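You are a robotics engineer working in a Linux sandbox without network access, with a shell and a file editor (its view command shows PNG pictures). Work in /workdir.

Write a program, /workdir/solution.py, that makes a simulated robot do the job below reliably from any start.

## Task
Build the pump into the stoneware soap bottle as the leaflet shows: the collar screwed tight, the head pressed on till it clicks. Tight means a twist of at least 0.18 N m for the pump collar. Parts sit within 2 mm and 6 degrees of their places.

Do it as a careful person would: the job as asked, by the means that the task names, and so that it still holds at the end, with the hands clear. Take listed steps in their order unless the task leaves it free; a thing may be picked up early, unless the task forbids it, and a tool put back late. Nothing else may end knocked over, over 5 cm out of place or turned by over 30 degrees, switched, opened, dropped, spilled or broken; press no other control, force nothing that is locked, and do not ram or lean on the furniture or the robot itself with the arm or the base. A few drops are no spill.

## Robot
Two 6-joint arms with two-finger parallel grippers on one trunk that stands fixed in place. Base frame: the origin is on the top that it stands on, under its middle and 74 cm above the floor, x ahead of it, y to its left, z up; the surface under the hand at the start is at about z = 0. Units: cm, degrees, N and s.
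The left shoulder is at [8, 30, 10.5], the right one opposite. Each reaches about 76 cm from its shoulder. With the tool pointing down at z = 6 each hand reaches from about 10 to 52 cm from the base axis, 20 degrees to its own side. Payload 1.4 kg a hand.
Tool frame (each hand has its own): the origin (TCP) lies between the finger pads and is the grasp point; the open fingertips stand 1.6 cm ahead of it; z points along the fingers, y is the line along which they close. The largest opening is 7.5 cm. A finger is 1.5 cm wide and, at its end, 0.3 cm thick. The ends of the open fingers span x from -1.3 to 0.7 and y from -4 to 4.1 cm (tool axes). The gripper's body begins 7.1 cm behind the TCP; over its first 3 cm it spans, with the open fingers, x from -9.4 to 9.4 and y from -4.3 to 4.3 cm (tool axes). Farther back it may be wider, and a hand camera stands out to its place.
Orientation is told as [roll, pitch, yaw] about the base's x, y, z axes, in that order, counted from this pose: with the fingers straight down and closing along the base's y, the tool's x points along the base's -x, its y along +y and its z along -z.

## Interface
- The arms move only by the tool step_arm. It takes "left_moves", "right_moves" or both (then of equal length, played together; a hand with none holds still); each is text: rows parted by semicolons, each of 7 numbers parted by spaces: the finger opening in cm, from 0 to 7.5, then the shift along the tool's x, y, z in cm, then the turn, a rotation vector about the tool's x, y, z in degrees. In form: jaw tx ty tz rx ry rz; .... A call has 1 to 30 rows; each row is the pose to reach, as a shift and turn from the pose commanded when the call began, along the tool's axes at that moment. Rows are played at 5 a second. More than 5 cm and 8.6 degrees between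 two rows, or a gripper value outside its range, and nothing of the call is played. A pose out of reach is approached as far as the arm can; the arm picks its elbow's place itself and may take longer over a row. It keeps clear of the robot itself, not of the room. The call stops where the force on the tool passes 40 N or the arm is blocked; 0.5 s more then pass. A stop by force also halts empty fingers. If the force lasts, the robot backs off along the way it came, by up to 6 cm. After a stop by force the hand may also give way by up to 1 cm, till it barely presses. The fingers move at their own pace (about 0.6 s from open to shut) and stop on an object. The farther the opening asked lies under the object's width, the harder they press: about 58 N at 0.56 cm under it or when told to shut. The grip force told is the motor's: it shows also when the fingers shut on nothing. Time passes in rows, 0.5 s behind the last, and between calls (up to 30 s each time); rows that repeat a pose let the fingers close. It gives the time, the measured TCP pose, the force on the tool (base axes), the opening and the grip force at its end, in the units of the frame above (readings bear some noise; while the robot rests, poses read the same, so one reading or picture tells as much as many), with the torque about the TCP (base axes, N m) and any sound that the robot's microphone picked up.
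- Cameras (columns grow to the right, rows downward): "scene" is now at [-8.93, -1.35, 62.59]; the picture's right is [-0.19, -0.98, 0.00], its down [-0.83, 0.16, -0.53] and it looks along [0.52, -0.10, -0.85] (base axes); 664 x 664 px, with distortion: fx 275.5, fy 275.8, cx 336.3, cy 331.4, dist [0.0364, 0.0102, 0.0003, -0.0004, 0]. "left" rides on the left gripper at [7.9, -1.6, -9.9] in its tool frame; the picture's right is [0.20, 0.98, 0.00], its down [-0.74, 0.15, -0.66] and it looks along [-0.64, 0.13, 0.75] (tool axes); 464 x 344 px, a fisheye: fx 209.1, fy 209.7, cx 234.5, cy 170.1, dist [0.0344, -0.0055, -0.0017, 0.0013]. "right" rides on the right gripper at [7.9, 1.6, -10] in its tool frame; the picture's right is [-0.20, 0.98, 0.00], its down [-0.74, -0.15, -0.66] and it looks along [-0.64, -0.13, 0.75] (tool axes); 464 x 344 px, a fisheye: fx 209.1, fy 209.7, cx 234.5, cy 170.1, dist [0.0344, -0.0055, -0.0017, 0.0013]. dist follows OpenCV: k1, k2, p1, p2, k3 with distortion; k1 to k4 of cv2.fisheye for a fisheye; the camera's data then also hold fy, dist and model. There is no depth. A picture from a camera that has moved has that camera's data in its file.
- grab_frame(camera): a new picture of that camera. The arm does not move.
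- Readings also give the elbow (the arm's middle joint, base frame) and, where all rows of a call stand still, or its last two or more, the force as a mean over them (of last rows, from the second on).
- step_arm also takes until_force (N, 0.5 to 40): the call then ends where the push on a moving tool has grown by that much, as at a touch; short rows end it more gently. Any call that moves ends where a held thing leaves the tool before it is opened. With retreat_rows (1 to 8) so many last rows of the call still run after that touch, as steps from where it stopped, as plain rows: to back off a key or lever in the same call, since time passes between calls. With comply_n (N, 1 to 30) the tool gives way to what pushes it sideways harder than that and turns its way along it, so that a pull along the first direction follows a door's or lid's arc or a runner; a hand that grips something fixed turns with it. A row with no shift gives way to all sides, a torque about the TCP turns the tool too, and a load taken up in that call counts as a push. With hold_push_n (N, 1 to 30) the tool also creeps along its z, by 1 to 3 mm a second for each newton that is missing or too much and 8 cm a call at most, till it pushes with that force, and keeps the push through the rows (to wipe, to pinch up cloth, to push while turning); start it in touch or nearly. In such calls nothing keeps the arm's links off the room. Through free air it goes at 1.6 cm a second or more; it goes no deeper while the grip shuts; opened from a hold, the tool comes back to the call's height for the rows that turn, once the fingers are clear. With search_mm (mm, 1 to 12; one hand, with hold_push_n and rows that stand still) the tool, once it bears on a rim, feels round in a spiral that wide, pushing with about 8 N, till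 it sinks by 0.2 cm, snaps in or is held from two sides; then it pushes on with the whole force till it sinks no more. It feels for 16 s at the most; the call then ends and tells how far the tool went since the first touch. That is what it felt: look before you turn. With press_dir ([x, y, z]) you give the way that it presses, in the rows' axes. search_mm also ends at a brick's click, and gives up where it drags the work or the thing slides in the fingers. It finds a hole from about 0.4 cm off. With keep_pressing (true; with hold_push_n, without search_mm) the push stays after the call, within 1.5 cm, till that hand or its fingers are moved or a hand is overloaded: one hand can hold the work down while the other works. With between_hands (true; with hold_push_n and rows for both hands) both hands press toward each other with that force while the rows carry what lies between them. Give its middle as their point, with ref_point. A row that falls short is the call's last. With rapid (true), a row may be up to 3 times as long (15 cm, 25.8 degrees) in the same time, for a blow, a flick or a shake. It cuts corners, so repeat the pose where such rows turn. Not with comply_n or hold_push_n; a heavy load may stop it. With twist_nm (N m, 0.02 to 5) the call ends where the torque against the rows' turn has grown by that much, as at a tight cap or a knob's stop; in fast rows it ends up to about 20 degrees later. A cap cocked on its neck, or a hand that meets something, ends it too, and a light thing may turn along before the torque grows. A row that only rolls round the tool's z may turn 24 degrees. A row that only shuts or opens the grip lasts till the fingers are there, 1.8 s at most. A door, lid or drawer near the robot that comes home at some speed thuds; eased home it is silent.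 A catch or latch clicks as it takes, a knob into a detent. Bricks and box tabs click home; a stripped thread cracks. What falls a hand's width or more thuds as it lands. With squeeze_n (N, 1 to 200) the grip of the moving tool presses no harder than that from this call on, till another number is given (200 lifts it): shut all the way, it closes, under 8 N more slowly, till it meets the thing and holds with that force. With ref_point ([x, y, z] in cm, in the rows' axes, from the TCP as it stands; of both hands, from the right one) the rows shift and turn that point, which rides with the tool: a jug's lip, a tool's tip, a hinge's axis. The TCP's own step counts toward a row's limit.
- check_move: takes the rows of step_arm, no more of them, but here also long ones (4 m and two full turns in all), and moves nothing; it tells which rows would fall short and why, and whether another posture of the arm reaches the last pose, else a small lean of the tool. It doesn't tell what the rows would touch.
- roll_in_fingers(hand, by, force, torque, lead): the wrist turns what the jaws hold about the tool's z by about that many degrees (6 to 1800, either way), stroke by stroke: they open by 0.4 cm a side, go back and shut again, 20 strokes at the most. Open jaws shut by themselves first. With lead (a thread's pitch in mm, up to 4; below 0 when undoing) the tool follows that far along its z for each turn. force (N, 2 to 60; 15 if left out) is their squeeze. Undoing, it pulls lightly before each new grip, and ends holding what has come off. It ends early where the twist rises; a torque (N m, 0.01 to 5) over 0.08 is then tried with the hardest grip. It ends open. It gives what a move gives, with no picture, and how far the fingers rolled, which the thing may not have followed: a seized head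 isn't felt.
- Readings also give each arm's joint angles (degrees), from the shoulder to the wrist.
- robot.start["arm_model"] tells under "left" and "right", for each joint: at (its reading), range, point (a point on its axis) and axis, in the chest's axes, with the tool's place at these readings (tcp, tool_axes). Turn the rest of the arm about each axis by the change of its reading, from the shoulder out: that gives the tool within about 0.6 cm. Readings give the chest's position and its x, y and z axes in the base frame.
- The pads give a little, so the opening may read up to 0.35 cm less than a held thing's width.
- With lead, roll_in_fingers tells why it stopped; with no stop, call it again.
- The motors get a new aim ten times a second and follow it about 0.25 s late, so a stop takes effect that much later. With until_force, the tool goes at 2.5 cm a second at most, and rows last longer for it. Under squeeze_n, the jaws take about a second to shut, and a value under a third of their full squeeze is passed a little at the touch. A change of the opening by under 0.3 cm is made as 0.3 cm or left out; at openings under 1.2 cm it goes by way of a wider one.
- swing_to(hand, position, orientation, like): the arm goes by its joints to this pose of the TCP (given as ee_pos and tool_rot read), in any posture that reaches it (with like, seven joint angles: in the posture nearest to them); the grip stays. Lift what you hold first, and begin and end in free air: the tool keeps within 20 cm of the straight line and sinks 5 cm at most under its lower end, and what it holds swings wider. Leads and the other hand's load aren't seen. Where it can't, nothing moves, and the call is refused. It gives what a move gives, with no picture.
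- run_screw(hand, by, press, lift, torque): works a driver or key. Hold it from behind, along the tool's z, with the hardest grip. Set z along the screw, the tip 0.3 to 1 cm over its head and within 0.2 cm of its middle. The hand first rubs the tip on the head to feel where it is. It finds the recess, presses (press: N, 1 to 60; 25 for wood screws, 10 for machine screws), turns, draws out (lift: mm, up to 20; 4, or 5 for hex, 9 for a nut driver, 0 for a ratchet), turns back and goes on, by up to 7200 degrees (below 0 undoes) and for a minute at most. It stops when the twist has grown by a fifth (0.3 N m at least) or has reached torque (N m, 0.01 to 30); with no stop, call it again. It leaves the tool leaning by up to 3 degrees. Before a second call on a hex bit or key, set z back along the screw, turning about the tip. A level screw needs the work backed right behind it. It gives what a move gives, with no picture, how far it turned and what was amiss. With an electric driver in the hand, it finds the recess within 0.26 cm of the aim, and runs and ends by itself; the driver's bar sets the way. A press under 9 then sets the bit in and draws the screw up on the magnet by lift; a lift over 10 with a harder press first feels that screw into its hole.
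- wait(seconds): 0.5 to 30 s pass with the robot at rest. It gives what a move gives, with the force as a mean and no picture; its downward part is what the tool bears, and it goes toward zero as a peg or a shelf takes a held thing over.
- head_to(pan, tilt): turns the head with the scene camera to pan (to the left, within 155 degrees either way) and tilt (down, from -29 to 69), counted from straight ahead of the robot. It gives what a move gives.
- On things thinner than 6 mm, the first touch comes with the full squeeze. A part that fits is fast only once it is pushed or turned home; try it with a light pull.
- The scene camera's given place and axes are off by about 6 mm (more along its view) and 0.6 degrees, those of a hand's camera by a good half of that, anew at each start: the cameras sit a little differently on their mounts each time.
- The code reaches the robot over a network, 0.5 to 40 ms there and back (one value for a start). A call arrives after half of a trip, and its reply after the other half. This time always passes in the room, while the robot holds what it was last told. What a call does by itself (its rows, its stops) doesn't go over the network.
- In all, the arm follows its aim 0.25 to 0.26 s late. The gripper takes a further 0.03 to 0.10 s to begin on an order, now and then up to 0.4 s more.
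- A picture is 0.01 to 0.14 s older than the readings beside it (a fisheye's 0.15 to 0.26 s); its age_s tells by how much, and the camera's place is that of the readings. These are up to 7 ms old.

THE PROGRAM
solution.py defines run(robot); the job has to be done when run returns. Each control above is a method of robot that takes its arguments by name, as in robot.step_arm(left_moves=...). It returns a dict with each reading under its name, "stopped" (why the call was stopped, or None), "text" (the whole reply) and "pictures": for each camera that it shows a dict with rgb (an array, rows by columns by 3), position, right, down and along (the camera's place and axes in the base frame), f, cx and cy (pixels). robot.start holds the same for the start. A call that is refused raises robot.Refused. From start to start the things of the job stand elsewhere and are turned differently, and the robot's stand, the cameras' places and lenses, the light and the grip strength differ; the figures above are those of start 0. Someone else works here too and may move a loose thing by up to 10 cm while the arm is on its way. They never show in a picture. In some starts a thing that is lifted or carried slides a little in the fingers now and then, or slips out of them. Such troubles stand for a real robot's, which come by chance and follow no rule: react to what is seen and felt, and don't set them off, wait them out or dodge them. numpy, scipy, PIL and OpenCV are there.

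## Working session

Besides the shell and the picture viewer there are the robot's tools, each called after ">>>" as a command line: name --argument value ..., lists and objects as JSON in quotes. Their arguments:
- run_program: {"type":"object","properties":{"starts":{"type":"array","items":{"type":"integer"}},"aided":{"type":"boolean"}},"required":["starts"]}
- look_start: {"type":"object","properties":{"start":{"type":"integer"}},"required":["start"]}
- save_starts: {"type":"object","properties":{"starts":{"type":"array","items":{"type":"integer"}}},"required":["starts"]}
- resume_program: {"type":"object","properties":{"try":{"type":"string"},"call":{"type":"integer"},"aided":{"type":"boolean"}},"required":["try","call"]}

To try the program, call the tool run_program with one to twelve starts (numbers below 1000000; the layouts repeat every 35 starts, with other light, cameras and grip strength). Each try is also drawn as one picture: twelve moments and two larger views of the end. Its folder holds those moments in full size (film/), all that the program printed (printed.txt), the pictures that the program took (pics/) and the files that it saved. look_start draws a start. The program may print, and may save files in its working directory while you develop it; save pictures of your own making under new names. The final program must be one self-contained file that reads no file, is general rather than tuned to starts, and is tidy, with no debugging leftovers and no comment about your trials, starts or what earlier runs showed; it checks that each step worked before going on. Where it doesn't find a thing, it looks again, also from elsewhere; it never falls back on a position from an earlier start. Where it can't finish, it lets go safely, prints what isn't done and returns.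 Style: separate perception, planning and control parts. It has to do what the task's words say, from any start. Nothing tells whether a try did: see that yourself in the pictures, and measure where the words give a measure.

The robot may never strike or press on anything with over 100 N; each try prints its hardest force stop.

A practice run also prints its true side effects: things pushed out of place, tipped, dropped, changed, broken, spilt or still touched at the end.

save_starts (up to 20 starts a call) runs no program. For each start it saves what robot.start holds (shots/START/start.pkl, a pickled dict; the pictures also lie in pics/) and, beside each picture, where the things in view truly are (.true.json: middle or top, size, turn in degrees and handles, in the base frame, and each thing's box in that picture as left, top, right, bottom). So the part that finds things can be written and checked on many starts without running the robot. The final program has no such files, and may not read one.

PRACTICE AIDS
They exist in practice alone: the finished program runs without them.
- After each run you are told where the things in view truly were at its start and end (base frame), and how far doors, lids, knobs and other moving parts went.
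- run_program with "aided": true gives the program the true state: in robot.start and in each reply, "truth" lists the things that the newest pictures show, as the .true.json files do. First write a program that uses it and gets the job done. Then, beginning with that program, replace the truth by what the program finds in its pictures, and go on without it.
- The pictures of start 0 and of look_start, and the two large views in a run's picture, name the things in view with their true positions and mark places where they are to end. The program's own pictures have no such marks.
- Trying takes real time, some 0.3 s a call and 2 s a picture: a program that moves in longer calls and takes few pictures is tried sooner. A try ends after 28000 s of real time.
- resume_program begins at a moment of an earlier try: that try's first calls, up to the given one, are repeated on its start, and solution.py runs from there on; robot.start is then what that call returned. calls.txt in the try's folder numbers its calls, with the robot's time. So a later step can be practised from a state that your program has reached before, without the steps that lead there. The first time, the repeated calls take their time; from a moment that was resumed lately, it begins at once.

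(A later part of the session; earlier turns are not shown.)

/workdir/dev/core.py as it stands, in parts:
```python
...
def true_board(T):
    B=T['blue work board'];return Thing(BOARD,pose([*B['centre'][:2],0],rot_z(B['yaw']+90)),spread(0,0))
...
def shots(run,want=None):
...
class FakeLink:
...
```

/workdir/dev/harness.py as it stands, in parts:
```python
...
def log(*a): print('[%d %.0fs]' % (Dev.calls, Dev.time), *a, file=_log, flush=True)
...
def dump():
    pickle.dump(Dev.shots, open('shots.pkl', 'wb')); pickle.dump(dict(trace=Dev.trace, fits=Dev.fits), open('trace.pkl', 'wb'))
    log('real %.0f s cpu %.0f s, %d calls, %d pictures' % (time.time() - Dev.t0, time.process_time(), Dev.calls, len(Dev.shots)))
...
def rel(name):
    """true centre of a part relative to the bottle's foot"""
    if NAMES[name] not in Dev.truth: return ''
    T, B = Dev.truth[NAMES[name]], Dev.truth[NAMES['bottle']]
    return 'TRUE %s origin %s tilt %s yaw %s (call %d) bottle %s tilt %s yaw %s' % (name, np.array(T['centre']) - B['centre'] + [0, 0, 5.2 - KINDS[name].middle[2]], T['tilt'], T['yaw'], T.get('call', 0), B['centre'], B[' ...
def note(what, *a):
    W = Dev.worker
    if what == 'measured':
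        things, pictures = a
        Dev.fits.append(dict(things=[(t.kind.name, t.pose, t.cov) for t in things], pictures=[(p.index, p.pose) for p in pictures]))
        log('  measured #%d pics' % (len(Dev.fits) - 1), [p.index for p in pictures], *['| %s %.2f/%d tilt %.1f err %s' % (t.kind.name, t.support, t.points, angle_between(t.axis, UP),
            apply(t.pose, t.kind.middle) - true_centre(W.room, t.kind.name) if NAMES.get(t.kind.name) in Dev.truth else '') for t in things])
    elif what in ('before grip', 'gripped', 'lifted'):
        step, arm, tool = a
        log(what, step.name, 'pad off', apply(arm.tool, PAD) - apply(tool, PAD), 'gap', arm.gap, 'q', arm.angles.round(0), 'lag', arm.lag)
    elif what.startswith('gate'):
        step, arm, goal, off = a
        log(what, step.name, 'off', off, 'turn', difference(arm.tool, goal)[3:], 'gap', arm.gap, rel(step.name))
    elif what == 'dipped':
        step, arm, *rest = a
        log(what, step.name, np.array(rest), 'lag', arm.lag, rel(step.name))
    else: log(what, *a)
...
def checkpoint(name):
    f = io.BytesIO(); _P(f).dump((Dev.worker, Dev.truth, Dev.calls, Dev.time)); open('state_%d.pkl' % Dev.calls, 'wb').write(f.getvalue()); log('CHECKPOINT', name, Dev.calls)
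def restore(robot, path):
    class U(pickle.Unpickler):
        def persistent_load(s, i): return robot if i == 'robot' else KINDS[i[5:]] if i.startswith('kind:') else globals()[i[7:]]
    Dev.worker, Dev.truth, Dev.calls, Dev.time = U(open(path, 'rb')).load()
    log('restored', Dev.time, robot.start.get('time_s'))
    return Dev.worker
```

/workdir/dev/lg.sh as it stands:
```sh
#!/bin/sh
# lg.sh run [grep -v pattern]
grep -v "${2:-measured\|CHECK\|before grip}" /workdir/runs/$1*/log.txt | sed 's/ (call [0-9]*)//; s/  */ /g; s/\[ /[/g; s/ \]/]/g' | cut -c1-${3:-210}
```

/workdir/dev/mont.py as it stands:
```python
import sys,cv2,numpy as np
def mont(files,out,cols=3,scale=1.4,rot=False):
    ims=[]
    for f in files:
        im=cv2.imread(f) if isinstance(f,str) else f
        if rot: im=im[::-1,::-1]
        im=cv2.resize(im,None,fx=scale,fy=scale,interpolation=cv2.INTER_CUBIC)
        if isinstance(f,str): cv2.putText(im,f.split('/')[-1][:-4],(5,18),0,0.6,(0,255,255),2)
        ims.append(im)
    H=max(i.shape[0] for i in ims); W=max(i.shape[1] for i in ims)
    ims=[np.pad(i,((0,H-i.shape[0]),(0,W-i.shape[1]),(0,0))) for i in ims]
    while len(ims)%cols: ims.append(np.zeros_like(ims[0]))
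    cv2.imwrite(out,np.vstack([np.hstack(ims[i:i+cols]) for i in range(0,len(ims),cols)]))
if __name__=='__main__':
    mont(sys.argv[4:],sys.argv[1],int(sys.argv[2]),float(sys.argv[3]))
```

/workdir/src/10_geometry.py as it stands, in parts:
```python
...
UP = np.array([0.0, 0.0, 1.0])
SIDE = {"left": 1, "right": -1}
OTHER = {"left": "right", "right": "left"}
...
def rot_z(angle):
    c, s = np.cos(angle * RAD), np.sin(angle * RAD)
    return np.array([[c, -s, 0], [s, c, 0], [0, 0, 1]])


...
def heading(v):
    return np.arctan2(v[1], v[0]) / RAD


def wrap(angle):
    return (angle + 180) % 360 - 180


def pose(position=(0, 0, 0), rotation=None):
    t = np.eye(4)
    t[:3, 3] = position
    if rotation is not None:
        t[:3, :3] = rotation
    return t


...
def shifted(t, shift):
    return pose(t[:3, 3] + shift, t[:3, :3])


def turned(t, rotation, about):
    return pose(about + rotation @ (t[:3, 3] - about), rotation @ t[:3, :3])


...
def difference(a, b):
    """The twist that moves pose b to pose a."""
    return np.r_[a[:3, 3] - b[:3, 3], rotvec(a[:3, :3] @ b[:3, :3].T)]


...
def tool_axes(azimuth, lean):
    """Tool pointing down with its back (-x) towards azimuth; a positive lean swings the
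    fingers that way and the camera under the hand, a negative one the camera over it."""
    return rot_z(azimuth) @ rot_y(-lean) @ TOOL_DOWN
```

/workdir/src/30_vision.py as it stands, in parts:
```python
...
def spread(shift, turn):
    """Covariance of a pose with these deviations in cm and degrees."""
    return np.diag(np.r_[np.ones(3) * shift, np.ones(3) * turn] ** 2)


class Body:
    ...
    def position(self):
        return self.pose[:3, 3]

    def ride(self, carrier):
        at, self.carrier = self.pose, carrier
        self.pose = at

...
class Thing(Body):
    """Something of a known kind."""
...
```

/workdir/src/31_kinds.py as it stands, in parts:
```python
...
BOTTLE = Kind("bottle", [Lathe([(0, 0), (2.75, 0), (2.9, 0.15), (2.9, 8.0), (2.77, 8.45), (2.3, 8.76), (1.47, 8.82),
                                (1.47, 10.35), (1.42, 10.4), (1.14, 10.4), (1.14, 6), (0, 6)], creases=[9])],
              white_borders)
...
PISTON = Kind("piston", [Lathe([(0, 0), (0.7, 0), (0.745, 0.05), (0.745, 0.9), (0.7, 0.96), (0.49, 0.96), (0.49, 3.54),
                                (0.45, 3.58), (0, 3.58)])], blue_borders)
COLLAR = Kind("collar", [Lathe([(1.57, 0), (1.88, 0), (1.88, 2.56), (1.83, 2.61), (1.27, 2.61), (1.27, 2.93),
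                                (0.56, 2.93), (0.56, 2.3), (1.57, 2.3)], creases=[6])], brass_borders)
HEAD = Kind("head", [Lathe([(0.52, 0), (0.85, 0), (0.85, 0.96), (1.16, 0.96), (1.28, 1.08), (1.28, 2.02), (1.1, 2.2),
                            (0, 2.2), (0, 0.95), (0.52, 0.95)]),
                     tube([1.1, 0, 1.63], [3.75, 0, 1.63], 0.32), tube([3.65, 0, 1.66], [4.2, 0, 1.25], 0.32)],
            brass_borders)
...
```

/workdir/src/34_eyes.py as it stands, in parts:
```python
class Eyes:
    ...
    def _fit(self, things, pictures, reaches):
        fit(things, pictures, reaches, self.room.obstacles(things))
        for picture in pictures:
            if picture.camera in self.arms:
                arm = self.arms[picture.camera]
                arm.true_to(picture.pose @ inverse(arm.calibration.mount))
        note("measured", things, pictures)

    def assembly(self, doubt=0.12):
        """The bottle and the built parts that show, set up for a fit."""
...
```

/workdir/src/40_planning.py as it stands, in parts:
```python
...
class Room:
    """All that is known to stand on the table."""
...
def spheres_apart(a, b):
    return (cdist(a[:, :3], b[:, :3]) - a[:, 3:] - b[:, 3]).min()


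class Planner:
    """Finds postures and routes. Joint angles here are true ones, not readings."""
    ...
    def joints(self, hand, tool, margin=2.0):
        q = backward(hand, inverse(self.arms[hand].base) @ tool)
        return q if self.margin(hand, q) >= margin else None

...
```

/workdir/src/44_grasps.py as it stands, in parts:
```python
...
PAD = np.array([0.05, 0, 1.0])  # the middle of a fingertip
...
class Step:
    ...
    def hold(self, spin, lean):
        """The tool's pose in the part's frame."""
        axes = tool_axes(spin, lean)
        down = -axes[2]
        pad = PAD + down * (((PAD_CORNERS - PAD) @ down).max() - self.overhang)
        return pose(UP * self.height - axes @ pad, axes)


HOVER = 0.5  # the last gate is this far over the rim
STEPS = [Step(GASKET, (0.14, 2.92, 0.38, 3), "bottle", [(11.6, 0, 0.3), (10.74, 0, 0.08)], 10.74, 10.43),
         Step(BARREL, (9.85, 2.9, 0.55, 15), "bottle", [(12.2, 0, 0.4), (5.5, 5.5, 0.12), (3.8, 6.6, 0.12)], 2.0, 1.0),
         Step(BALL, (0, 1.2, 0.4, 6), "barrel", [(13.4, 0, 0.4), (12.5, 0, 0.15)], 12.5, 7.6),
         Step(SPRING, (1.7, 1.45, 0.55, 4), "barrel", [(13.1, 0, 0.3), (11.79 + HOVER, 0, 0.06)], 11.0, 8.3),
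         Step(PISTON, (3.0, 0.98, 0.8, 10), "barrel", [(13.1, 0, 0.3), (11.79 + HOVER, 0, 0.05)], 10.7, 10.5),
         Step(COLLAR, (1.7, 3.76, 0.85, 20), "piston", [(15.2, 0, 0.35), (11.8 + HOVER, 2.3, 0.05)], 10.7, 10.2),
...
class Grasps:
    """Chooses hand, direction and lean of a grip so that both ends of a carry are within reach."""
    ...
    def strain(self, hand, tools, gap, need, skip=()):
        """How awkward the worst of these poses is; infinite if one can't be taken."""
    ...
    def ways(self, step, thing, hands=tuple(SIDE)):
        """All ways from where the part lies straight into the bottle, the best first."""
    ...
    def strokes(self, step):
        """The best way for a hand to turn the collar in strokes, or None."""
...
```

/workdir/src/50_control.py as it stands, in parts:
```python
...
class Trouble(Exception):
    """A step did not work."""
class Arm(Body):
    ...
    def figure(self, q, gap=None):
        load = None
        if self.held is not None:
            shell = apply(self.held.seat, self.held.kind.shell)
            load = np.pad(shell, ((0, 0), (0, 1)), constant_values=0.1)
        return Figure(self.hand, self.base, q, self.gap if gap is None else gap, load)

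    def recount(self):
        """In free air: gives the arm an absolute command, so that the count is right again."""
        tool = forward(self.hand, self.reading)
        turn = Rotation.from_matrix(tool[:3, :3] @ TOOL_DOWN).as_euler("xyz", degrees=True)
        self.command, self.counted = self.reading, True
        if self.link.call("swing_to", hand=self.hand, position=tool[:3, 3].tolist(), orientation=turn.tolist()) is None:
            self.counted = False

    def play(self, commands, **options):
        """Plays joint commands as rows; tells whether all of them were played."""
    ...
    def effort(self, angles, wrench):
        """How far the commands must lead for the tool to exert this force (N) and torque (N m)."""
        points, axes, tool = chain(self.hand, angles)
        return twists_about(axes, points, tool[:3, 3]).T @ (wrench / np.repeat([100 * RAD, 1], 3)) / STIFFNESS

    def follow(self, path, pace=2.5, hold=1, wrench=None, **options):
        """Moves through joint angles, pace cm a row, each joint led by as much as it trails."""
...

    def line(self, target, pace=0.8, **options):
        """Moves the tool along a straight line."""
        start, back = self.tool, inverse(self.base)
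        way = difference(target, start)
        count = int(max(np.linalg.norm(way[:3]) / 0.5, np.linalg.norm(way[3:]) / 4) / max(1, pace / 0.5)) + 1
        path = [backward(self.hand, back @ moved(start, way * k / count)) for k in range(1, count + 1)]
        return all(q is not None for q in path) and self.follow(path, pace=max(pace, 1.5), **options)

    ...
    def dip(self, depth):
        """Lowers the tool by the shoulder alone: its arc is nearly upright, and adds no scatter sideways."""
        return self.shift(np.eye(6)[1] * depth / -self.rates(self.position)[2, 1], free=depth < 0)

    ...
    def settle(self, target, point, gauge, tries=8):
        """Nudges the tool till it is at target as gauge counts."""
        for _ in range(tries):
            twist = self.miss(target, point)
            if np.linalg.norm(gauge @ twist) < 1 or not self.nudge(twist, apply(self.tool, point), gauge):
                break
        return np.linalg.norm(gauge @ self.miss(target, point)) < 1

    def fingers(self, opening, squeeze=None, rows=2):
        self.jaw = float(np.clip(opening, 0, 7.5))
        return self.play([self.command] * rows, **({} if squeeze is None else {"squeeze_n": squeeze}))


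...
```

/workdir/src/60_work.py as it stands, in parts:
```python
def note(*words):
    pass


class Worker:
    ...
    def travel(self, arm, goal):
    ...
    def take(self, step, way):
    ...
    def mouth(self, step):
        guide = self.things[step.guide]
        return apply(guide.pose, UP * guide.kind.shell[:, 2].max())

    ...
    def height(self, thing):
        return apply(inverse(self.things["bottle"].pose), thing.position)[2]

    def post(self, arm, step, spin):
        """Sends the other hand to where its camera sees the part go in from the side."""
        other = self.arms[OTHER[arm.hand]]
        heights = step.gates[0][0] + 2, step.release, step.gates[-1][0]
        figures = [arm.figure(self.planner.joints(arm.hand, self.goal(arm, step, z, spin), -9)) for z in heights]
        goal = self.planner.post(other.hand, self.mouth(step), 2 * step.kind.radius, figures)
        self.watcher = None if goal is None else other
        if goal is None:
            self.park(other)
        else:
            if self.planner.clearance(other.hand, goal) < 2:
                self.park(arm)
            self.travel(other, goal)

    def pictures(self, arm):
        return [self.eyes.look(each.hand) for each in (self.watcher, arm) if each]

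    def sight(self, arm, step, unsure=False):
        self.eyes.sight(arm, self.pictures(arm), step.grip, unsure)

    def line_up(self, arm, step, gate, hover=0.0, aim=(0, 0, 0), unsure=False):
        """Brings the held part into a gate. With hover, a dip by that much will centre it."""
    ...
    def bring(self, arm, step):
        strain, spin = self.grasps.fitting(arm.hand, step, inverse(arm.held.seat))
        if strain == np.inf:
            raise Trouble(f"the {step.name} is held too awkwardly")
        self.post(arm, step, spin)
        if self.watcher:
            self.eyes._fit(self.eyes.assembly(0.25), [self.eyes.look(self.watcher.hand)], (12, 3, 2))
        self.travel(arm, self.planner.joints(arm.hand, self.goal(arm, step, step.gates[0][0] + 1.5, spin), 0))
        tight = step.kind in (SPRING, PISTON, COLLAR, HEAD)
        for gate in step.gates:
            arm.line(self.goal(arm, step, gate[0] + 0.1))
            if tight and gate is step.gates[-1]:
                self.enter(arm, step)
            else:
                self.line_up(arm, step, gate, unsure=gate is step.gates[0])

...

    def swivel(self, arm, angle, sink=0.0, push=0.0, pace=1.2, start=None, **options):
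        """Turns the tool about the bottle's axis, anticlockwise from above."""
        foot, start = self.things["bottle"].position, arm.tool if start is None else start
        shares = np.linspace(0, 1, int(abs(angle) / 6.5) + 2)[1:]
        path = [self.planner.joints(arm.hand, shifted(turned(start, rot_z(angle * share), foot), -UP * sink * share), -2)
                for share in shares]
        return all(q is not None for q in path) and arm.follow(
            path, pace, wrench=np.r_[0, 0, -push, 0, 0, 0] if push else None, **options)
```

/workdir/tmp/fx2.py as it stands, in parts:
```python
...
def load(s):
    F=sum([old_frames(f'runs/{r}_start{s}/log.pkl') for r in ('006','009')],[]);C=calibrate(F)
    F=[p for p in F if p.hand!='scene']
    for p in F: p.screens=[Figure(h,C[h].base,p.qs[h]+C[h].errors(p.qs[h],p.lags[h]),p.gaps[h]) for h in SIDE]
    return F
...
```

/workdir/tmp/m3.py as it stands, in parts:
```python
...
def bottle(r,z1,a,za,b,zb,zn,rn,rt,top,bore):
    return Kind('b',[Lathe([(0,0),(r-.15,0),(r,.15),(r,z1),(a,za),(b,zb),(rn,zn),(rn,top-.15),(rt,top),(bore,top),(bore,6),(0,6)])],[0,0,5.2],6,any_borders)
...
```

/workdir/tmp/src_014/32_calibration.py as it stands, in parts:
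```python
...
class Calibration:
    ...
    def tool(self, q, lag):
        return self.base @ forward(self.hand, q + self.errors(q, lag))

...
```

```bash
cd /workdir; python3 - <<'E'
s=open('src/60_work.py').read()
a=s.index("\n    def swivel")
s=s[:a]+'''
    def swivel(self, arm, start, angle, sink=0.0, **options):
        """Turns the tool from a pose about the bottle's axis, anticlockwise from above."""
        foot = self.things["bottle"].position
        path = [self.planner.joints(arm.hand, shifted(turned(start, rot_z(angle * share), foot), -UP * sink * share), -2)
                for share in np.linspace(0, 1, int(abs(angle) / 6.5) + 2)[1:]]
        return all(q is not None for q in path) and arm.follow(path, 3, **options)

    def check(self, step, pictures, sink=0.2, tilt=1.0):
        """Measures how a part sits in the bottle."""
        part, shown = self.things[step.name], self.eyes.assembly()
        part.cov = spread([0.05, 0.05, sink], [tilt, tilt, 0 if part.kind is not HEAD else 5])
        self.eyes._fit(shown, pictures, (10, 4, 2, 2))
        if part.support > 0.3:
            part.home = part.seat
        return part.support > 0.3

    def screw(self, step):
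        collar = self.things[step.name]
        plan = self.grasps.strokes(step)
        if plan is None:
            raise Trouble("no hand can turn the collar")
        arm, gap = self.arms[plan.hand], step.width + 1.2

        def grip(turn=0.0, rise=0.0):
            return pose(collar.position + UP * rise) @ step.hold(plan.spin - turn, plan.lean)

        self.post(arm, collar.position + UP, 2, [grip(share * plan.angle, rise) for share, rise in
                                                 ((0, 4), (0, 0), (0.25, 0), (0.75, 0), (1, 0), (1, 4), (0.5, 0))])
        arm.fingers(gap, 200)
        self.travel(arm, self.planner.joints(arm.hand, grip(0, 3.5), 0))
        seated = False
        for _ in range(24):
            if not self.check(step, self.pictures(arm)):
                raise Trouble("the collar is not on the bottle")
            note("stroke", step, arm, self.height(collar))
            if np.abs(difference(grip(), arm.tool)).max() > 0.6:
                arm.line(grip())
            arm.settle(grip(), PAD, np.diag(1 / np.array([0.1, 0.1, 0.2, 1.2, 1.2, 5])), 4)
            arm.fingers(0, 40, 5)
            if abs(arm.gap - step.width) > 0.4:
                raise Trouble("the collar is not in the fingers")
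            start, push = arm.tool, np.r_[0, 0, -(20 if seated else 14), 0, 0, 0]
            arm.press(push)
            if seated:
                twist = 0
                for turn in np.arange(1, 9, 0.5):
                    self.swivel(arm, start, -turn, wrench=push, hold=2)
                    twist = arm.moment[2]
                    note("tighten", turn, twist, arm.force, arm.lag, difference(arm.tool, start))
                    if twist > 0.3:
                        break
            else:
                twist, stopped = 0, not self.swivel(arm, start, -plan.angle, 0.1, wrench=push, twist_nm=0.2)
            arm.relax()
            arm.fingers(gap)
            if twist > 0.3 or stopped and not seated:
                arm.line(shifted(arm.tool, UP * 3.5))
                if twist > 0.3:
                    return
                arm.recount()
            seated = stopped and not seated
            self.swivel(arm, arm.tool, wrap(heading(grip()[:3, 1]) - heading(arm.tool[:3, 1])))
        raise Trouble("the collar does not get tight")
'''
a=s.index("    def post(");b=s.index("        self.watcher = None if")
s=s[:a]+'''    def post(self, arm, target, tall, tools):
        """Sends the other hand to where its camera sees the target from the side while arm takes these poses."""
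        other = self.arms[OTHER[arm.hand]]
        figures = [arm.figure(self.planner.joints(arm.hand, tool, -9)) for tool in tools]
        goal = self.planner.post(other.hand, target, tall, figures)
'''+s[b:]
s=s.replace("""        self.post(arm, step, spin)
""","""        self.post(arm, self.mouth(step), 2 * step.kind.radius,
                  [self.goal(arm, step, z, spin) for z in (step.gates[0][0] + 2, step.release, step.gates[-1][0])])
""")
open('src/60_work.py','w').write(s)
s=open('src/50_control.py').read()
s=s.replace("    def line(",'''    def press(self, wrench, rows=3):
        """Builds up a force on what the tool touches, without moving."""
        lead = self.effort(self.angles, wrench)
        return self.play([self.command + lead * min(1, (k + 1) / rows) for k in range(rows + 1)])

    def relax(self):
        """Takes the force off."""
        return self.play([self.command - self.lag * share for share in (0.35, 0.7, 1, 1)])

    def line(''')
open('src/50_control.py','w').write(s)
s=open('dev/harness.py').read()
s=s.replace("what == 'dipped'","what in ('dipped', 'stroke')")
open('dev/harness.py','w').write(s)
E
cat > dev/e9.py <<'E'
def run(robot):
  try:
    W = restore(robot, '/workdir/runs/016_start8/state_510.pkl')
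    for a in W.arms.values(): a.drag = np.zeros((2, 6))
    W.screw(STEPS[5]); W.check(STEPS[5], W.pictures(W.arms[OTHER[W.watcher.hand]])); log(rel('collar'), rel('piston')); checkpoint('tight')
    step = STEPS[6]
    w = W.grasps.ways(step, W.things['head'])[0]; log('WAY', w.hand, w.cost, np.degrees(np.arctan2(-w.hold[2, 0], -w.hold[2, 2])))
    arm = W.take(step, w)
    W.enter = lambda arm, step: W.line_up(arm, step, step.gates[-1], HOVER)
    W.bring(arm, step); del W.enter; checkpoint('over')
    def state(t):
        P = W.pictures(arm); W.eyes.sight(arm, P, step.grip)
        log(t, 'lag', arm.lag, 'F', arm.force, 'M', arm.moment, 'gap', arm.gap, 'z %.2f head %.2f' % (arm.position[2], W.height(arm.held))); log('    ', rel('head')[:50], rel('piston'))
    arm.fingers(0, 40, 4)
    for k in range(4): arm.dip(.5); state('dip')
    for k in range(6): arm.press(np.r_[0, 0, -4, 0, 0, 0]); state('press')
    arm.relax(); state('relaxed'); arm.relax(); state('relaxed'); arm.held.ride(None); arm.held = None; arm.fingers(3.8, rows=3); arm.line(shifted(arm.tool, UP * 4)); W.pictures(arm); log(rel('head'), rel('piston'))
  except Exception: log(traceback.format_exc()); print('failed')
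  finally: dump()
E
sh dev/build.sh dev/harness.py dev/truth.py dev/aided.py dev/e9.py
```

```text
(no output)
```

>>> resume_program --try "016_start8" --call 510 --aided true

```text
start 8: the program ran to its end; ended at 1251 s after 383 calls; force stops 0; side effects: none; picture: runs/019_start8/film.png
truly, at the start (base frame, cm): stoneware bottle middle [34.4, -3.1, 6.4], turned -141.0 degrees; neck gasket middle [22.5, 4.5, 2.3], turned -90.0 degrees; pump barrel middle [32.2, 14.2, 2.2], turned -43.0 degrees; valve ball middle [22.0, -11.0, 2.9], turned -90.0 degrees; pump spring middle [25.8, 19.3, 1.1], turned -46.0 degrees; pump piston middle [26.9, -13.5, 3.0], turned -60.0 degrees; pump collar middle [20.8, 14.1, 2.7], turned 156.0 degrees; pump head middle [40.8, -14.4, 2.3], turned -121.0 degrees; salts carton middle [49.5, 55.5, 1.0], turned -175.0 degrees; soap pump leaflet middle [58.7, 3.9, 13.3], turned -96.0 degrees; blue work board middle [28.0, -3.0, 2.4], turned -90.0 degrees; nail brush middle [61.0, 55.5, 1.1], turned 170.0 degrees; lavender soap middle [49.0, 63.5, 1.1], turned 175.0 degrees; balm tin middle [60.5, 63.5, 1.0], turned 90.0 degrees; gift box leaflet middle [30.1, 70.0, 13.3], turned 90.0 degrees
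truly, at the end (base frame, cm): stoneware bottle middle [33.4, -4.2, 6.4], turned -73.0 degrees; pump piston middle [33.5, -4.2, 13.4], turned -57.0 degrees; pump collar middle [33.4, -4.2, 11.9], turned 171.0 degrees; pump head middle [32.1, -3.5, 15.3], turned -117.0 degrees; blue work board middle [28.0, -3.0, 2.4], turned -90.0 degrees; soap pump leaflet middle [58.7, 3.9, 13.3], turned -96.0 degrees
```

```bash
cd /workdir; dev/lg.sh 019 | sed 's/TRUE collar origin//; s/lag [^]]*]  *\[0/[0/'
```

```text
[510 702s] restored 702.3 702.4
[518 727s] stroke collar [10.11] [0. 0. 10.14] tilt 0 yaw 115.0 bottle [34.4, -3.1, 6.4] tilt 0 yaw -141.0
[528 747s] stroke collar [10.03] [0. 0. 10.04] tilt 0 yaw -5.0 bottle [34.4, -3.1, 6.4] tilt 0 yaw -141.0
[537 764s] stroke collar [9.93] [0. 0. 9.93] tilt 0 yaw -126.0 bottle [34.4, -3.1, 6.4] tilt 0 yaw -141.0
[546 780s] stroke collar [9.84] [0. 0. 9.84] tilt 0 yaw 114.0 bottle [34.4, -3.1, 6.4] tilt 0 yaw -142.0
[556 798s] stroke collar [9.73] [0. 0. 9.73] tilt 0 yaw -6.0 bottle [34.4, -3.1, 6.4] tilt 0 yaw -142.0
[565 815s] stroke collar [9.65] [0. 0. 9.64] tilt 0 yaw -126.0 bottle [34.4, -3.1, 6.4] tilt 0 yaw -142.0
[577 837s] stroke collar [9.53] [0. 0. 9.54] tilt 0 yaw 114.0 bottle [34.4, -3.1, 6.4] tilt 0 yaw -142.0
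[589 858s] stroke collar [9.43] [0. 0. 9.43] tilt 0 yaw -7.0 bottle [34.4, -3.1, 6.4] tilt 0 yaw -143.0
[598 875s] stroke collar [9.33] [0. 0. 9.34] tilt 0 yaw -127.0 bottle [34.4, -3.1, 6.4] tilt 0 yaw -143.0
[607 892s] stroke collar [9.23] [0. 0. 9.23] tilt 0 yaw 113.0 bottle [34.4, -3.1, 6.4] tilt 0 yaw -143.0
[619 907s] stroke collar [9.19] [0. 0. 9.23] tilt 0 yaw 90.0 bottle [34.1, -3.7, 6.4] tilt 0 yaw -160.0
[625 917s] tighten 1.0 0.11 [0.3 0.8 21.7] [0.04 6.02 4.15 1.46 -1.3 1.54] [-0.06 0.06 -0.38 -0.02 0.34 0.15]
[626 918s] tighten 1.5 0.18 [0.3 0.8 21.4] [-0.21 5.91 4.45 1.61 -1.36 1.56] [-0.01 0.13 -0.36 0.03 0.37 -0.33]
[627 920s] tighten 2.0 0.15 [-0.5 1.2 22.9] [-0.42 5.89 4.27 1.64 -1.32 1.48] [-0.06 0.08 -0.47 -0.15 0.51 -0.9]
[628 921s] tighten 2.5 0.2 [0.4 0.3 21.4] [-0.42 5.84 4.38 1.57 -1.39 1.68] [-0.06 0.1 -0.46 -0.13 0.55 -1.19]
[629 922s] tighten 3.0 0.14 [0. 0.4 21.7] [-0.39 5.5 4.56 1.48 -1.45 1.8] [-0.04 0.12 -0.44 -0.11 0.59 -1.6]
[630 923s] tighten 3.5 0.16 [0.8 1.4 20.] [-0.38 4.74 4.13 0.94 -1.41 1.61] [-0.04 0.11 -0.34 0.21 0.25 -2.29]
[631 924s] tighten 4.0 0.15 [-0.2 0.4 21.1] [-0.38 6.01 4.03 1.95 -1.39 1.42] [-0.01 0.14 -0.33 0.21 0.25 -2.96]
[632 925s] tighten 4.5 0.15 [-1.4 -0.1 22.1] [-0.36 5.87 4.41 1.81 -1.45 1.43] [-0.02 0.14 -0.41 0.07 0.48 -3.48]
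[633 926s] tighten 5.0 0.16 [-0.7 -0.1 21.6] [-0.15 5.84 4.39 1.81 -1.53 1.65] [-0.02 0.13 -0.45 0.08 0.55 -3.79]
[634 927s] tighten 5.5 0.15 [1.1 0.5 21.2] [0.17 5.6 4.43 1.73 -1.52 1.86] [-0.1 0.19 -0.49 -0.03 0.59 -3.92]
[635 928s] tighten 6.0 0.17 [0.5 1.1 20.4] [-0.37 4.9 4.05 2.13 -1.48 1.77] [-0.04 0.12 -0.45 0.18 0.34 -4.63]
[636 930s] tighten 6.5 0.26 [0.9 1. 19.3] [-0.2 4.11 3.75 1.03 -1.48 1.58] [-0.1 0.11 -0.46 0.31 0.26 -5.28]
[637 931s] tighten 7.0 0.24 [0.5 1.8 17.8] [-0.14 3.87 3.85 0.93 -1.44 1.59] [-0.06 0.07 -0.45 0.22 0.28 -5.83]
[638 932s] tighten 7.5 0.19 [1.4 1.3 18.7] [0.19 3.9 3.8 1.02 -1.5 1.71] [-0.09 0.12 -0.47 0.29 0.28 -6.14]
[639 934s] tighten 8.0 0.19 [1.2 0.4 17.8] [0. 3.87 3.85 1. -1.52 1.71] [-0.04 0.08 -0.45 0.31 0.29 -6.75]
[640 935s] tighten 8.5 0.21 [1.9 0.9 17.5] [0.32 3.93 3.73 1.11 -1.47 1.83] [-0.1 0.1 -0.5 0.26 0.24 -7.02]
[645 938s] stroke collar [9.23] [0. 0. 9.23] tilt 0 yaw 85.0 bottle [34.1, -3.7, 6.4] tilt 0 yaw -163.0
[657 952s] stroke collar [9.19] [0. 0. 9.23] tilt 0 yaw 70.0 bottle [34.0, -4.0, 6.4] tilt 0 yaw -178.0
[664 964s] tighten 1.0 0.02 [-1.4 1. 22.7] [-0.47 5.96 4.23 0.34 -0.99 0.23] [-0.1 0.07 -0.34 -0.17 0.45 -1.12]
[665 965s] tighten 1.5 0.03 [-0.8 0.8 23.2] [-0.41 5.9 4.19 1.42 -1.17 0.64] [-0.09 0.07 -0.42 -0.09 0.57 -1.2]
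[666 966s] tighten 2.0 0.03 [0.7 0.7 21.5] [-0.39 5.86 4.23 1.38 -1.23 0.75] [-0.1 0.07 -0.44 -0.1 0.66 -1.6]
[667 967s] tighten 2.5 0.01 [0.4 1.1 22.] [-0.36 5.81 4.41 1.29 -1.28 0.86] [-0.08 0.08 -0.41 -0.07 0.68 -2.]
[668 968s] tighten 3.0 0.02 [0.1 0.4 22.6] [-0.18 5.72 4.55 1.2 -1.25 0.78] [-0.07 0.07 -0.42 -0.19 0.77 -2.62]
[669 969s] tighten 3.5 0.08 [1.4 -0.1 19.8] [0.2 4.8 4.11 0.47 -1.31 0.88] [-0.1 0.05 -0.37 0.08 0.57 -3.]
[670 970s] tighten 4.0 0.03 [1.3 0.1 21.7] [0.27 6.07 3.98 1.71 -1.31 1.1] [-0.12 0.14 -0.32 0.26 0.33 -3.14]
[671 971s] tighten 4.5 0.12 [-0.8 -1.3 18.6] [-0.35 5.73 3.4 1.33 -1.25 1.2] [-0.07 0.06 -0.48 -0.21 0.69 -3.67]
[672 972s] tighten 5.0 0.18 [0.3 0.8 20.3] [-0.02 4.64 4.45 1.01 -1.33 1.51] [-0.04 0.01 -0.4 -0.1 0.64 -3.95]
[673 974s] tighten 5.5 0.18 [0.5 -0.5 21.1] [0.3 4.85 3.77 0.64 -1.31 1.33] [-0.15 0.06 -0.46 0.13 0.39 -4.46]
[674 975s] tighten 6.0 0.13 [-2.8 -2. 17.1] [-0.1 5.73 2.42 1.42 -1.28 1.33] [-0.08 0.09 -0.48 -0.17 0.64 -4.99]
[675 976s] tighten 6.5 0.21 [2.1 1.6 17.9] [-0.24 4.02 3.81 0.53 -1.34 1.45] [-0.12 0.01 -0.42 0.17 0.37 -5.44]
[676 977s] tighten 7.0 0.23 [2.1 0.3 18.7] [0.19 3.97 3.68 0.71 -1.32 1.45] [-0.17 0.06 -0.44 0.22 0.3 -5.82]
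[677 979s] tighten 7.5 0.18 [2.3 1.4 17.5] [-0.21 4.16 3.36 1.03 -1.2 1.36] [-0.12 -0.02 -0.47 0.27 0.09 -6.51]
[678 980s] tighten 8.0 0.17 [1.1 0.5 18.1] [-0.01 4.09 3.43 0.96 -1.16 1.37] [-0.19 0.03 -0.48 0.16 0.13 -6.85]
[679 981s] tighten 8.5 0.17 [2. 1.6 18.] [-0.19 4.01 3.56 0.79 -1.23 1.68] [-0.11 -0.07 -0.47 0.13 0.21 -7.25]
[684 985s] stroke collar [9.2] [0. 0. 9.23] tilt 0 yaw 67.0 bottle [34.0, -4.1, 6.4] tilt 0 yaw 180.0
[695 998s] stroke collar [9.19] [0. 0. 9.23] tilt 0 yaw 57.0 bottle [34.0, -4.2, 6.4] tilt 0 yaw 170.0
[700 1006s] tighten 1.0 0.19 [-0.2 -1. 23.1] [-0.13 6. 4.16 0.61 -1.27 1.42] [-0.12 0.01 -0.27 -0.04 0.44 0.03]
[701 1007s] tighten 1.5 0.23 [-0.2 -0.6 22.6] [-0.18 5.94 4.34 -0.12 -1.25 1.64] [-0.04 0.03 -0.25 -0.02 0.35 -0.31]
[702 1008s] tighten 2.0 0.18 [-0.5 -1.5 22.4] [0.17 5.9 4.31 -0.23 -1.3 1.75] [-0.04 -0.05 -0.31 -0.13 0.52 -0.8]
[703 1010s] tighten 2.5 0.2 [-0.5 -1.4 22.5] [0.33 5.87 4.38 -0.25 -1.37 1.86] [-0.11 0.05 -0.31 -0.09 0.56 -1.02]
[704 1011s] tighten 3.0 0.19 [-0.9 0. 23.] [0.11 5.83 4.32 -0.18 -1.24 1.67] [-0.13 0.05 -0.38 -0.26 0.56 -1.65]
[705 1012s] tighten 3.5 0.23 [-0.3 -1.4 22.6] [-0.36 5.84 4.46 -0.25 -1.21 1.78] [-0.05 -0.01 -0.31 -0.24 0.47 -2.18]
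[706 1013s] tighten 4.0 0.27 [0.3 -0.1 22.1] [-0.06 5.72 4.45 -0.28 -1.25 1.9] [-0.04 -0.02 -0.42 -0.35 0.62 -2.59]
[707 1014s] tighten 4.5 0.24 [0. -0.1 21.7] [0.25 4.77 4.53 -0.12 -1.04 1.51] [-0.05 0.07 -0.33 -0.33 0.33 -3.32]
[708 1015s] tighten 5.0 0.17 [1.1 0.2 21.] [-0.41 4.93 3.94 0.45 -1.1 1.72] [-0.02 0.03 -0.35 -0.02 0.07 -3.69]
[709 1016s] tighten 5.5 0.22 [-1.7 -1.9 19.6] [-0.42 5.83 3.13 1.45 -1.08 1.83] [-0. 0.04 -0.4 -0.25 0.25 -4.08]
[710 1018s] tighten 6.0 0.25 [1.2 0.2 21.9] [-0.44 5.84 4.16 1.41 -1.06 1.73] [-0.08 -0.01 -0.44 -0.39 0.37 -4.65]
[711 1019s] tighten 6.5 0.22 [1.5 0.9 19.3] [-0.23 4.13 3.81 0.59 -1.1 1.85] [-0.02 -0.03 -0.37 -0.01 0.03 -5.13]
[712 1020s] tighten 7.0 0.21 [2. 0.6 19.1] [0.06 3.88 4.03 0.42 -1.11 1.96] [-0.05 0.07 -0.31 -0.01 0.02 -5.37]
[713 1021s] tighten 7.5 0.28 [1. -0.2 18.6] [-0.23 3.82 3.86 0.57 -1.16 2.07] [-0.02 -0. -0.35 0.04 0.03 -5.89]
[714 1023s] tighten 8.0 0.22 [1.3 0.8 18.6] [0.1 3.94 3.64 0.8 -1.24 2.08] [0. -0.09 -0.41 0.13 0.06 -6.52]
[715 1024s] tighten 8.5 0.23 [1.2 0.2 18.4] [0.21 4.05 3.44 1.06 -1.01 1.79] [-0.11 0.03 -0.44 0.05 -0.16 -6.99]
[720 1028s] stroke collar [9.21] [0. 0. 9.23] tilt 0 yaw 51.0 bottle [34.1, -4.2, 6.4] tilt 0 yaw 165.0
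[730 1047s] stroke collar [9.2] [0. 0. 9.23] tilt 0 yaw -68.0 bottle [33.8, -4.0, 6.4] tilt 0 yaw 47.0
[742 1070s] stroke collar [9.19] [0. 0. 9.23] tilt 0 yaw -177.0 bottle [33.5, -3.8, 6.4] tilt 0 yaw -62.0
[746 1077s] tighten 1.0 0.12 [-1.6 -1.3 18.1] [-0.26 5.41 3.05 1.04 -1.2 1.06] [0. 0.04 -0.41 -0.55 0.73 -0.35]
[747 1078s] tighten 1.5 0.07 [0.4 1.2 17.6] [-0.14 3.93 3.69 0.83 -1.29 0.97] [-0. 0. -0.34 0.22 0.1 -1.]
[748 1079s] tighten 2.0 0.09 [-1.3 -1.5 18.2] [0.28 5.23 3.15 1. -1.14 0.78] [-0.04 0.06 -0.48 -0.75 0.88 -1.55]
[749 1080s] tighten 2.5 0.06 [1.2 1.6 18.8] [-0.31 3.97 3.4 1.18 -1.24 0.79] [-0.02 0.02 -0.47 0.21 0.06 -2.14]
[750 1081s] tighten 3.0 0.05 [-1.2 -0.7 17.] [0.01 5.27 2.95 1.25 -1.18 0.7] [-0.04 0.09 -0.54 -0.67 0.86 -2.64]
[751 1082s] tighten 3.5 0.06 [0.5 0.6 18.3] [-0.35 3.89 3.38 1.21 -1.18 0.71] [-0.02 0.01 -0.53 0.1 0.11 -3.22]
[752 1084s] tighten 4.0 0.04 [-1.8 -1.5 17.3] [-0.05 5.32 2.74 1.48 -1.15 0.72] [0.03 0.03 -0.6 -0.64 0.77 -3.73]
[753 1085s] tighten 4.5 0.05 [1.3 0.6 17.3] [0.25 3.61 3.72 1.12 -1.2 0.73] [-0.06 0.08 -0.53 -0.06 0.29 -4.08]
[754 1086s] tighten 5.0 0.03 [-0.9 -0.7 16.8] [-0.33 5.49 2.37 1.82 -1.16 0.74] [0.03 0.03 -0.65 -0.53 0.67 -4.71]
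[755 1087s] tighten 5.5 0.07 [2. 2.9 16.9] [-0.02 3.46 3.84 2.22 -1.16 0.85] [-0.06 0.09 -0.55 -0.19 0.32 -4.94]
[756 1088s] tighten 6.0 0.13 [-0.4 1.3 14.] [-0.3 4.68 1.91 2.19 -1.24 1.26] [0.03 0. -0.64 -0.26 0.42 -5.22]
[757 1089s] tighten 6.5 0.12 [1. 0.5 17.5] [0.31 3.63 3.98 0.66 -1.3 1.27] [-0.04 0.09 -0.56 -0.2 0.45 -5.55]
[758 1091s] tighten 7.0 0.11 [1.2 0.1 17.] [-0.1 3.64 3.71 0.93 -1.2 1.08] [-0.06 0.04 -0.64 -0.26 0.38 -6.26]
[759 1092s] tighten 7.5 0.13 [0.8 1.8 16.3] [-0.18 3.78 3.29 1.34 -1.25 1.19] [-0.01 -0.01 -0.69 -0.02 0.21 -6.76]
[760 1093s] tighten 8.0 0.03 [1.6 0.4 16.3] [0.31 3.62 3.34 1.37 -1.24 0.71] [-0.08 0.06 -0.73 -0.08 0.37 -7.63]
[761 1095s] tighten 8.5 0.04 [1.7 1.5 17.1] [-0.01 3.71 3.21 1.46 -1.25 1.01] [-0.01 -0.01 -0.73 -0.02 0.25 -7.95]
[766 1098s] stroke collar [9.21] [0. 0. 9.23] tilt 0 yaw -179.0 bottle [33.5, -3.9, 6.4] tilt 0 yaw -64.0
[777 1110s] stroke collar [9.19] [0. 0. 9.23] tilt 0 yaw 173.0 bottle [33.4, -4.2, 6.4] tilt 0 yaw -71.0
[781 1118s] tighten 1.0 0.14 [-0.5 1.3 21.7] [-0.48 6.09 4.13 1.61 -1.42 1.25] [-0.05 0.19 -0.13 0.47 0.04 -0.01]
[782 1119s] tighten 1.5 0.06 [-1.5 0.3 21.3] [-0.47 6.04 4.19 1.51 -1.49 1.66] [-0.06 0.19 -0.13 0.45 0.07 -0.1]
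[783 1120s] tighten 2.0 0.21 [-0.9 -0.6 22.1] [-0.45 5.98 4.29 1.45 -1.55 1.87] [-0.05 0.2 -0.14 0.45 0.13 -0.41]
[784 1121s] tighten 2.5 0.24 [-1.1 -0.6 22.6] [-0.47 5.85 4.45 1.33 -1.53 1.98] [-0.05 0.2 -0.2 0.27 0.25 -0.79]
[785 1122s] tighten 3.0 0.26 [0.4 0.6 21.7] [-0.42 5.82 4.25 0.96 -1.57 2.1] [-0.11 0.1 -0.32 0.07 0.5 -1.24]
[786 1123s] tighten 3.5 0.33 [-0.3 -1.2 21.] [-0.42 5.76 4.5 -0.12 -1.54 1.91] [-0.08 0.13 -0.27 0.06 0.5 -1.92]
[791 1128s]  [0. 0. 9.23] tilt 0 yaw 171.0 bottle [33.4, -4.2, 6.4] tilt 0 yaw -73.0 TRUE piston origin [0.1 0. 10.41] tilt 0 yaw -57.0 (call 791) bottle [33.4, -4.2, 6.4] tilt 0 yaw -73.0
[791 1128s] WAY right 0.36119656254157645 29.999999999999996
[800 1148s] gripped head pad off [-0.02 0.05 -0.06] gap 2.48 q [26. 12. 24. 28. -13. 24.] lag [-0.21 0.8 0.02 0.04 -0.6 0.]
[801 1149s] lifted head pad off [-0.14 -0.11 3.16] gap 2.48 q [26. 10. 19. 36. -12. 24.] lag [-0.26 -1.01 -1.52 1.16 -0.54 -0.27]
[807 1158s] gate head off [-0.21 0.09 -0.09] turn [-1.02 0.15 0.] gap 2.48 TRUE head origin [-1.4 0.9 15.3] tilt 1 yaw -120.0 bottle [33.4, -4.2, 6.4] tilt 0 yaw -73.0
[810 1161s] gate head off [-0.19 0.39 -0.05] turn [-0.12 -0.02 0.] gap 2.48 TRUE head origin [-1.5 1.1 14.5] tilt 0 yaw -119.0 bottle [33.4, -4.2, 6.4] tilt 0 yaw -73.0
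[817 1168s] gate head off [0.08 -0. 0.] turn [-1.74 -0.15 0.] gap 2.48 TRUE head origin [-1.3 0.7 14.5] tilt 2 yaw -118.0 bottle [33.4, -4.2, 6.4] tilt 0 yaw -73.0
[824 1177s] gate head off [-0.18 0.23 -0.07] turn [-1.33 0.6 0.] gap 2.48 TRUE head origin [-1.5 0.9 14.5] tilt 1 yaw -117.0 bottle [33.4, -4.2, 6.4] tilt 0 yaw -73.0
[831 1185s] gate head off [-0.2 0.18 -0.06] turn [-1.57 0.66 -0.] gap 2.48 TRUE head origin [-1.6 0.8 14.5] tilt 2 yaw -116.0 bottle [33.4, -4.2, 6.4] tilt 0 yaw -73.0
[838 1193s] gate head off [-0.15 0.1 0.01] turn [-1.68 0.51 0.] gap 2.48 TRUE head origin [-1.6 0.7 14.7] tilt 2 yaw -116.0 bottle [33.4, -4.2, 6.4] tilt 0 yaw -73.0
[845 1202s] gate head off [-0.15 0.12 0.14] turn [-1.3 0.07 -0.] gap 2.48 TRUE head origin [-1.5 0.7 14.7] tilt 1 yaw -117.0 bottle [33.4, -4.2, 6.4] tilt 0 yaw -73.0
[852 1210s] gate head off [-0.06 -0. 0.2] turn [-1.66 -0.2 0.] gap 2.48 TRUE head origin [-1.4 0.6 14.7] tilt 2 yaw -117.0 bottle [33.4, -4.2, 6.4] tilt 0 yaw -73.0
[856 1214s] dip lag [-0.14 0.73 -0.11 -0.01 -0.16 -0.3] F [0.2 -1. -0.5] M [0. -0.01 0.02] gap 2.46 z 18.02 head 14.17
[856 1214s] TRUE head origin [-1.4 0.7 14.1] tilt 2 yaw -117. TRUE piston origin [0.1 0. 10.41] tilt 0 yaw -57.0 bottle [33.4, -4.2, 6.4] tilt 0 yaw -73.0
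[859 1217s] dip lag [-0.17 1.17 -0.08 -0.02 -0.14 -0.2] F [-0.6 -1.4 1.3] M [0.03 0.02 0.04] gap 2.46 z 17.73 head 13.88
[859 1217s] TRUE head origin [-1.3 0.7 13.8] tilt 3 yaw -117. TRUE piston origin [0. 0. 10.41] tilt 0 yaw -57.0 bottle [33.4, -4.2, 6.4] tilt 0 yaw -73.0
[862 1220s] dip lag [-0.1 1.64 -0.07 0.01 -0.06 -0.17] F [-1.5 -2. 2.3] M [0. 0.07 0.02] gap 2.46 z 17.71 head 13.85
[862 1220s] TRUE head origin [-1.3 0.7 13.8] tilt 3 yaw -117. TRUE piston origin [0.1 0. 10.41] tilt 1 yaw -57.0 bottle [33.4, -4.2, 6.4] tilt 0 yaw -73.0
[865 1222s] dip lag [-0.09 1.68 -0.05 0.08 -0.03 -0.17] F [-1.3 -1.9 2.2] M [0. 0.02 -0.01] gap 2.46 z 17.70 head 13.84
[865 1222s] TRUE head origin [-1.3 0.8 13.8] tilt 3 yaw -117. TRUE piston origin [0.1 0. 10.41] tilt 1 yaw -57.0 bottle [33.4, -4.2, 6.4] tilt 0 yaw -73.0
[868 1225s] press lag [-0.05 2.4 0.81 1.05 0.65 -0.13] F [-0.9 -1.2 4.6] M [0.04 0.01 0.02] gap 2.46 z 17.58 head 13.72
[868 1225s] TRUE head origin [-1.3 0.8 13.7] tilt 3 yaw -117. TRUE piston origin [0.1 0. 10.41] tilt 1 yaw -57.0 bottle [33.4, -4.2, 6.4] tilt 0 yaw -73.0
[871 1228s] press lag [-0.09 3.18 1.54 1.99 1.32 -0.03] F [-0.8 -2.1 9.5] M [-0.01 -0.03 -0.01] gap 2.46 z 17.45 head 13.58
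[871 1228s] TRUE head origin [-1.3 0.8 13.6] tilt 3 yaw -117. TRUE piston origin [0.1 0. 10.41] tilt 1 yaw -57.0 bottle [33.4, -4.2, 6.4] tilt 0 yaw -73.0
[874 1231s] press lag [-0.17 3.88 2.49 2.78 1.95 0.04] F [-1.1 -0.8 12.3] M [-0.03 -0.03 0.03] gap 2.46 z 17.36 head 13.49
[874 1231s] TRUE head origin [-1.3 0.8 13.5] tilt 3 yaw -117. TRUE piston origin [0.1 0. 10.41] tilt 1 yaw -57.0 bottle [33.4, -4.2, 6.4] tilt 0 yaw -73.0
[877 1234s] press lag [-0.05 4.79 3.21 3.68 2.62 0.16] F [-1.6 -1.7 15.8] M [0.02 0. 0.] gap 2.46 z 17.28 head 13.41
[877 1234s] TRUE head origin [-1.3 0.8 13.4] tilt 3 yaw -117. TRUE piston origin [0.1 0. 10.41] tilt 1 yaw -57.0 bottle [33.4, -4.2, 6.4] tilt 0 yaw -73.0
[880 1237s] press lag [-0.13 5.37 3.98 4.46 3.36 0.25] F [-0.1 -0.5 18.8] M [-0.04 -0.03 0.02] gap 2.46 z 17.16 head 13.28
[880 1237s] TRUE head origin [-1.2 0.8 13.2] tilt 4 yaw -117. TRUE piston origin [0.1 0. 10.41] tilt 1 yaw -57.0 bottle [33.4, -4.2, 6.4] tilt 0 yaw -73.0
[881 1240s] NOTE step_arm None ['heard: snap']
[883 1240s] press lag [-0.09 5.98 4.41 5.21 4.09 0.31] F [0.1 -0.6 21.5] M [-0.06 -0.06 0.] gap 2.46 z 16.89 head 13.00
[883 1240s] TRUE head origin [-1.3 0.8 13.] tilt 4 yaw -117. TRUE piston origin [0.1 0. 10.41] tilt 1 yaw -57.0 bottle [33.4, -4.2, 6.4] tilt 0 yaw -73.0
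[886 1242s] relaxed lag [-0.06 0.38 0.61 0.23 0.56 -0.1] F [0.2 0.3 4.4] M [-0.01 0.03 0.01] gap 2.46 z 16.93 head 13.03
[886 1242s] TRUE head origin [-1.3 0.8 13.] tilt 4 yaw -117. TRUE piston origin [0.1 0. 10.41] tilt 1 yaw -57.0 bottle [33.4, -4.2, 6.4] tilt 0 yaw -73.0
[889 1245s] relaxed lag [0.04 0.03 0.04 -0.02 0.06 0.01] F [-1.4 0.2 0.9] M [0.01 -0.02 0.] gap 2.46 z 16.94 head 13.05
[889 1245s] TRUE head origin [-1.3 0.8 13.] tilt 4 yaw -117. TRUE piston origin [0.1 0. 10.41] tilt 1 yaw -57.0 bottle [33.4, -4.2, 6.4] tilt 0 yaw -73.0
[893 1250s] TRUE head origin [-1.3 0.7 13.] tilt 3 yaw -117.0 bottle [33.4, -4.2, 6.4] tilt 0 yaw -73.0 TRUE piston origin [0.1 0. 10.41] tilt 0 yaw -57.0 (call 893) bottle [33.4, -4.2, 6.4] tilt 0 yaw -73.0
[893 1250s] real 1304 s cpu 49 s, 893 calls, 87 pictures
```

```bash
cd /workdir; cat > tmp/g3.py <<'E'
import sys,json; sys.path.insert(0,'/workdir/dev')
from core import *
P=shots('016_start8',lambda i,s:i<1);L=FakeLink(P[0]);step=STEPS[5]
for i in map(int,sys.argv[1:]):
    T={t['name']:t for t in json.load(open(f'/workdir/shots/{i}/pics/000_scene.true.json'))['things']}
    room=Room(true_board(T));pl=Planner(room,L.arms);G=Grasps(pl);f=np.array([*T['stoneware bottle']['centre'][:2],1.2])
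    room.things['bottle']=Thing(BOTTLE,pose(f));room.things['collar']=Thing(COLLAR,pose(f+UP*9.23));room.things['piston']=Thing(PISTON,pose(f+UP*10.5));room.built+=['piston','collar']
    mates=list(room.things.values());t=time.time();res=[];cnt=[]
    for hand in SIDE:
        o=OTHER[hand];S=[];H=[]
        for lean,spin in itertools.product(np.arange(-80,81,10),range(0,360,15)):
            tools=[pose(f+UP*9.23)@step.hold(spin-a,lean) for a in(0,15)]
            st=G.strain(hand,tools,5,.35,mates)
            if st<np.inf:S.append((st,lean,spin,np.vstack([L.arms[hand].figure(pl.joints(hand,x),5).spheres for x in tools])))
        for h,lean,spin in itertools.product((2,3.5,5,6.5,7.5),np.arange(-85,86,10),range(0,360,15)):
            ax=tool_axes(spin,lean);tool=pose(f+UP*h-ax@PAD,ax)
            st=G.strain(o,[tool],7.5,.45)
            if st<np.inf:H.append((st,h,lean,spin,L.arms[o].figure(pl.joints(o,tool),5.8).spheres))
        cnt+=[len(S),len(H)]
        for a in S:
            A=a[3][a[3][:,3]>.5]
            for b in H:
                d=spheres_apart(A,b[4][b[4][:,3]>.5])
                if d>.5:res.append((a[0]+b[0]+max(0,3-d),d,hand,a[:3],b[:4]))
    res.sort(key=lambda r:r[0]);print(i,f,cnt,len(res),'%.0fs'%(time.time()-t))
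    for r in res[:1]+[r for r in res if r[4][2]>0][:1]:print('    %.1f d %.1f'%r[:2],r[2],np.array(r[3]),np.array(r[4]))
E
python3 tmp/g3.py 0 1 3 7 8 14 16 23
```

```text
0 [41.1  6.3  1.2] [84, 156, 46, 205] 997 4s
    0.8 d 3.2 right [ 0 70 75] [  0.81   7.5  -45.    75.  ]
    1.1 d 2.8 right [ 0 80 90] [  0.93   7.5   75.   270.  ]
1 [30.   2.7  1.2] [114, 241, 96, 225] 2875 7s
    0.8 d 3.7 left [  0  60 315] [  0.78   7.5  -55.   300.  ]
    1.1 d 2.8 right [ 0 80 90] [  0.93   7.5   75.   270.  ]
3 [ 30.5 -13.8   1.2] [48, 305, 132, 180] 2901 5s
    0.8 d 3.7 left [  0  60 300] [  0.78   7.5  -55.   285.  ]
    1.3 d 2.6 right [  0 -60 285] [  0.93   7.5   75.   270.  ]
7 [37.9 10.7  1.2] [108, 138, 48, 207] 930 4s
    0.8 d 3.2 right [ 0 70 75] [  0.81   7.5  -45.    75.  ]
    1.1 d 2.8 left [  0  80 300] [  0.93   7.5   75.   120.  ]
8 [34.4 -3.1  1.2] [72, 217, 97, 180] 1256 5s
    0.8 d 3.7 left [  0  60 300] [  0.78   7.5  -55.   285.  ]
    1.5 d 2.5 left [  0  70 255] [ 0.93  7.5  75.   60.  ]
14 [41.  12.   1.2] [95, 109, 39, 221] 565 3s
    0.8 d 3.2 right [ 0 70 90] [  0.81   7.5  -45.    90.  ]
    1.1 d 2.8 right [ 0 80 90] [  0.93   7.5   75.   270.  ]
16 [40.8 -3.5  1.2] [54, 202, 70, 165] 588 4s
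    0.8 d 3.2 right [ 0 70 75] [  0.81   7.5  -45.    75.  ]
    1.5 d 2.5 left [  0  70 270] [ 0.93  7.5  75.   75.  ]
23 [40.8 10.2  1.2] [94, 133, 44, 211] 911 3s
    0.8 d 3.2 right [ 0 70 75] [  0.81   7.5  -45.    75.  ]
    1.1 d 2.8 right [  0  80 105] [  0.93   7.5   75.   270.  ]
```

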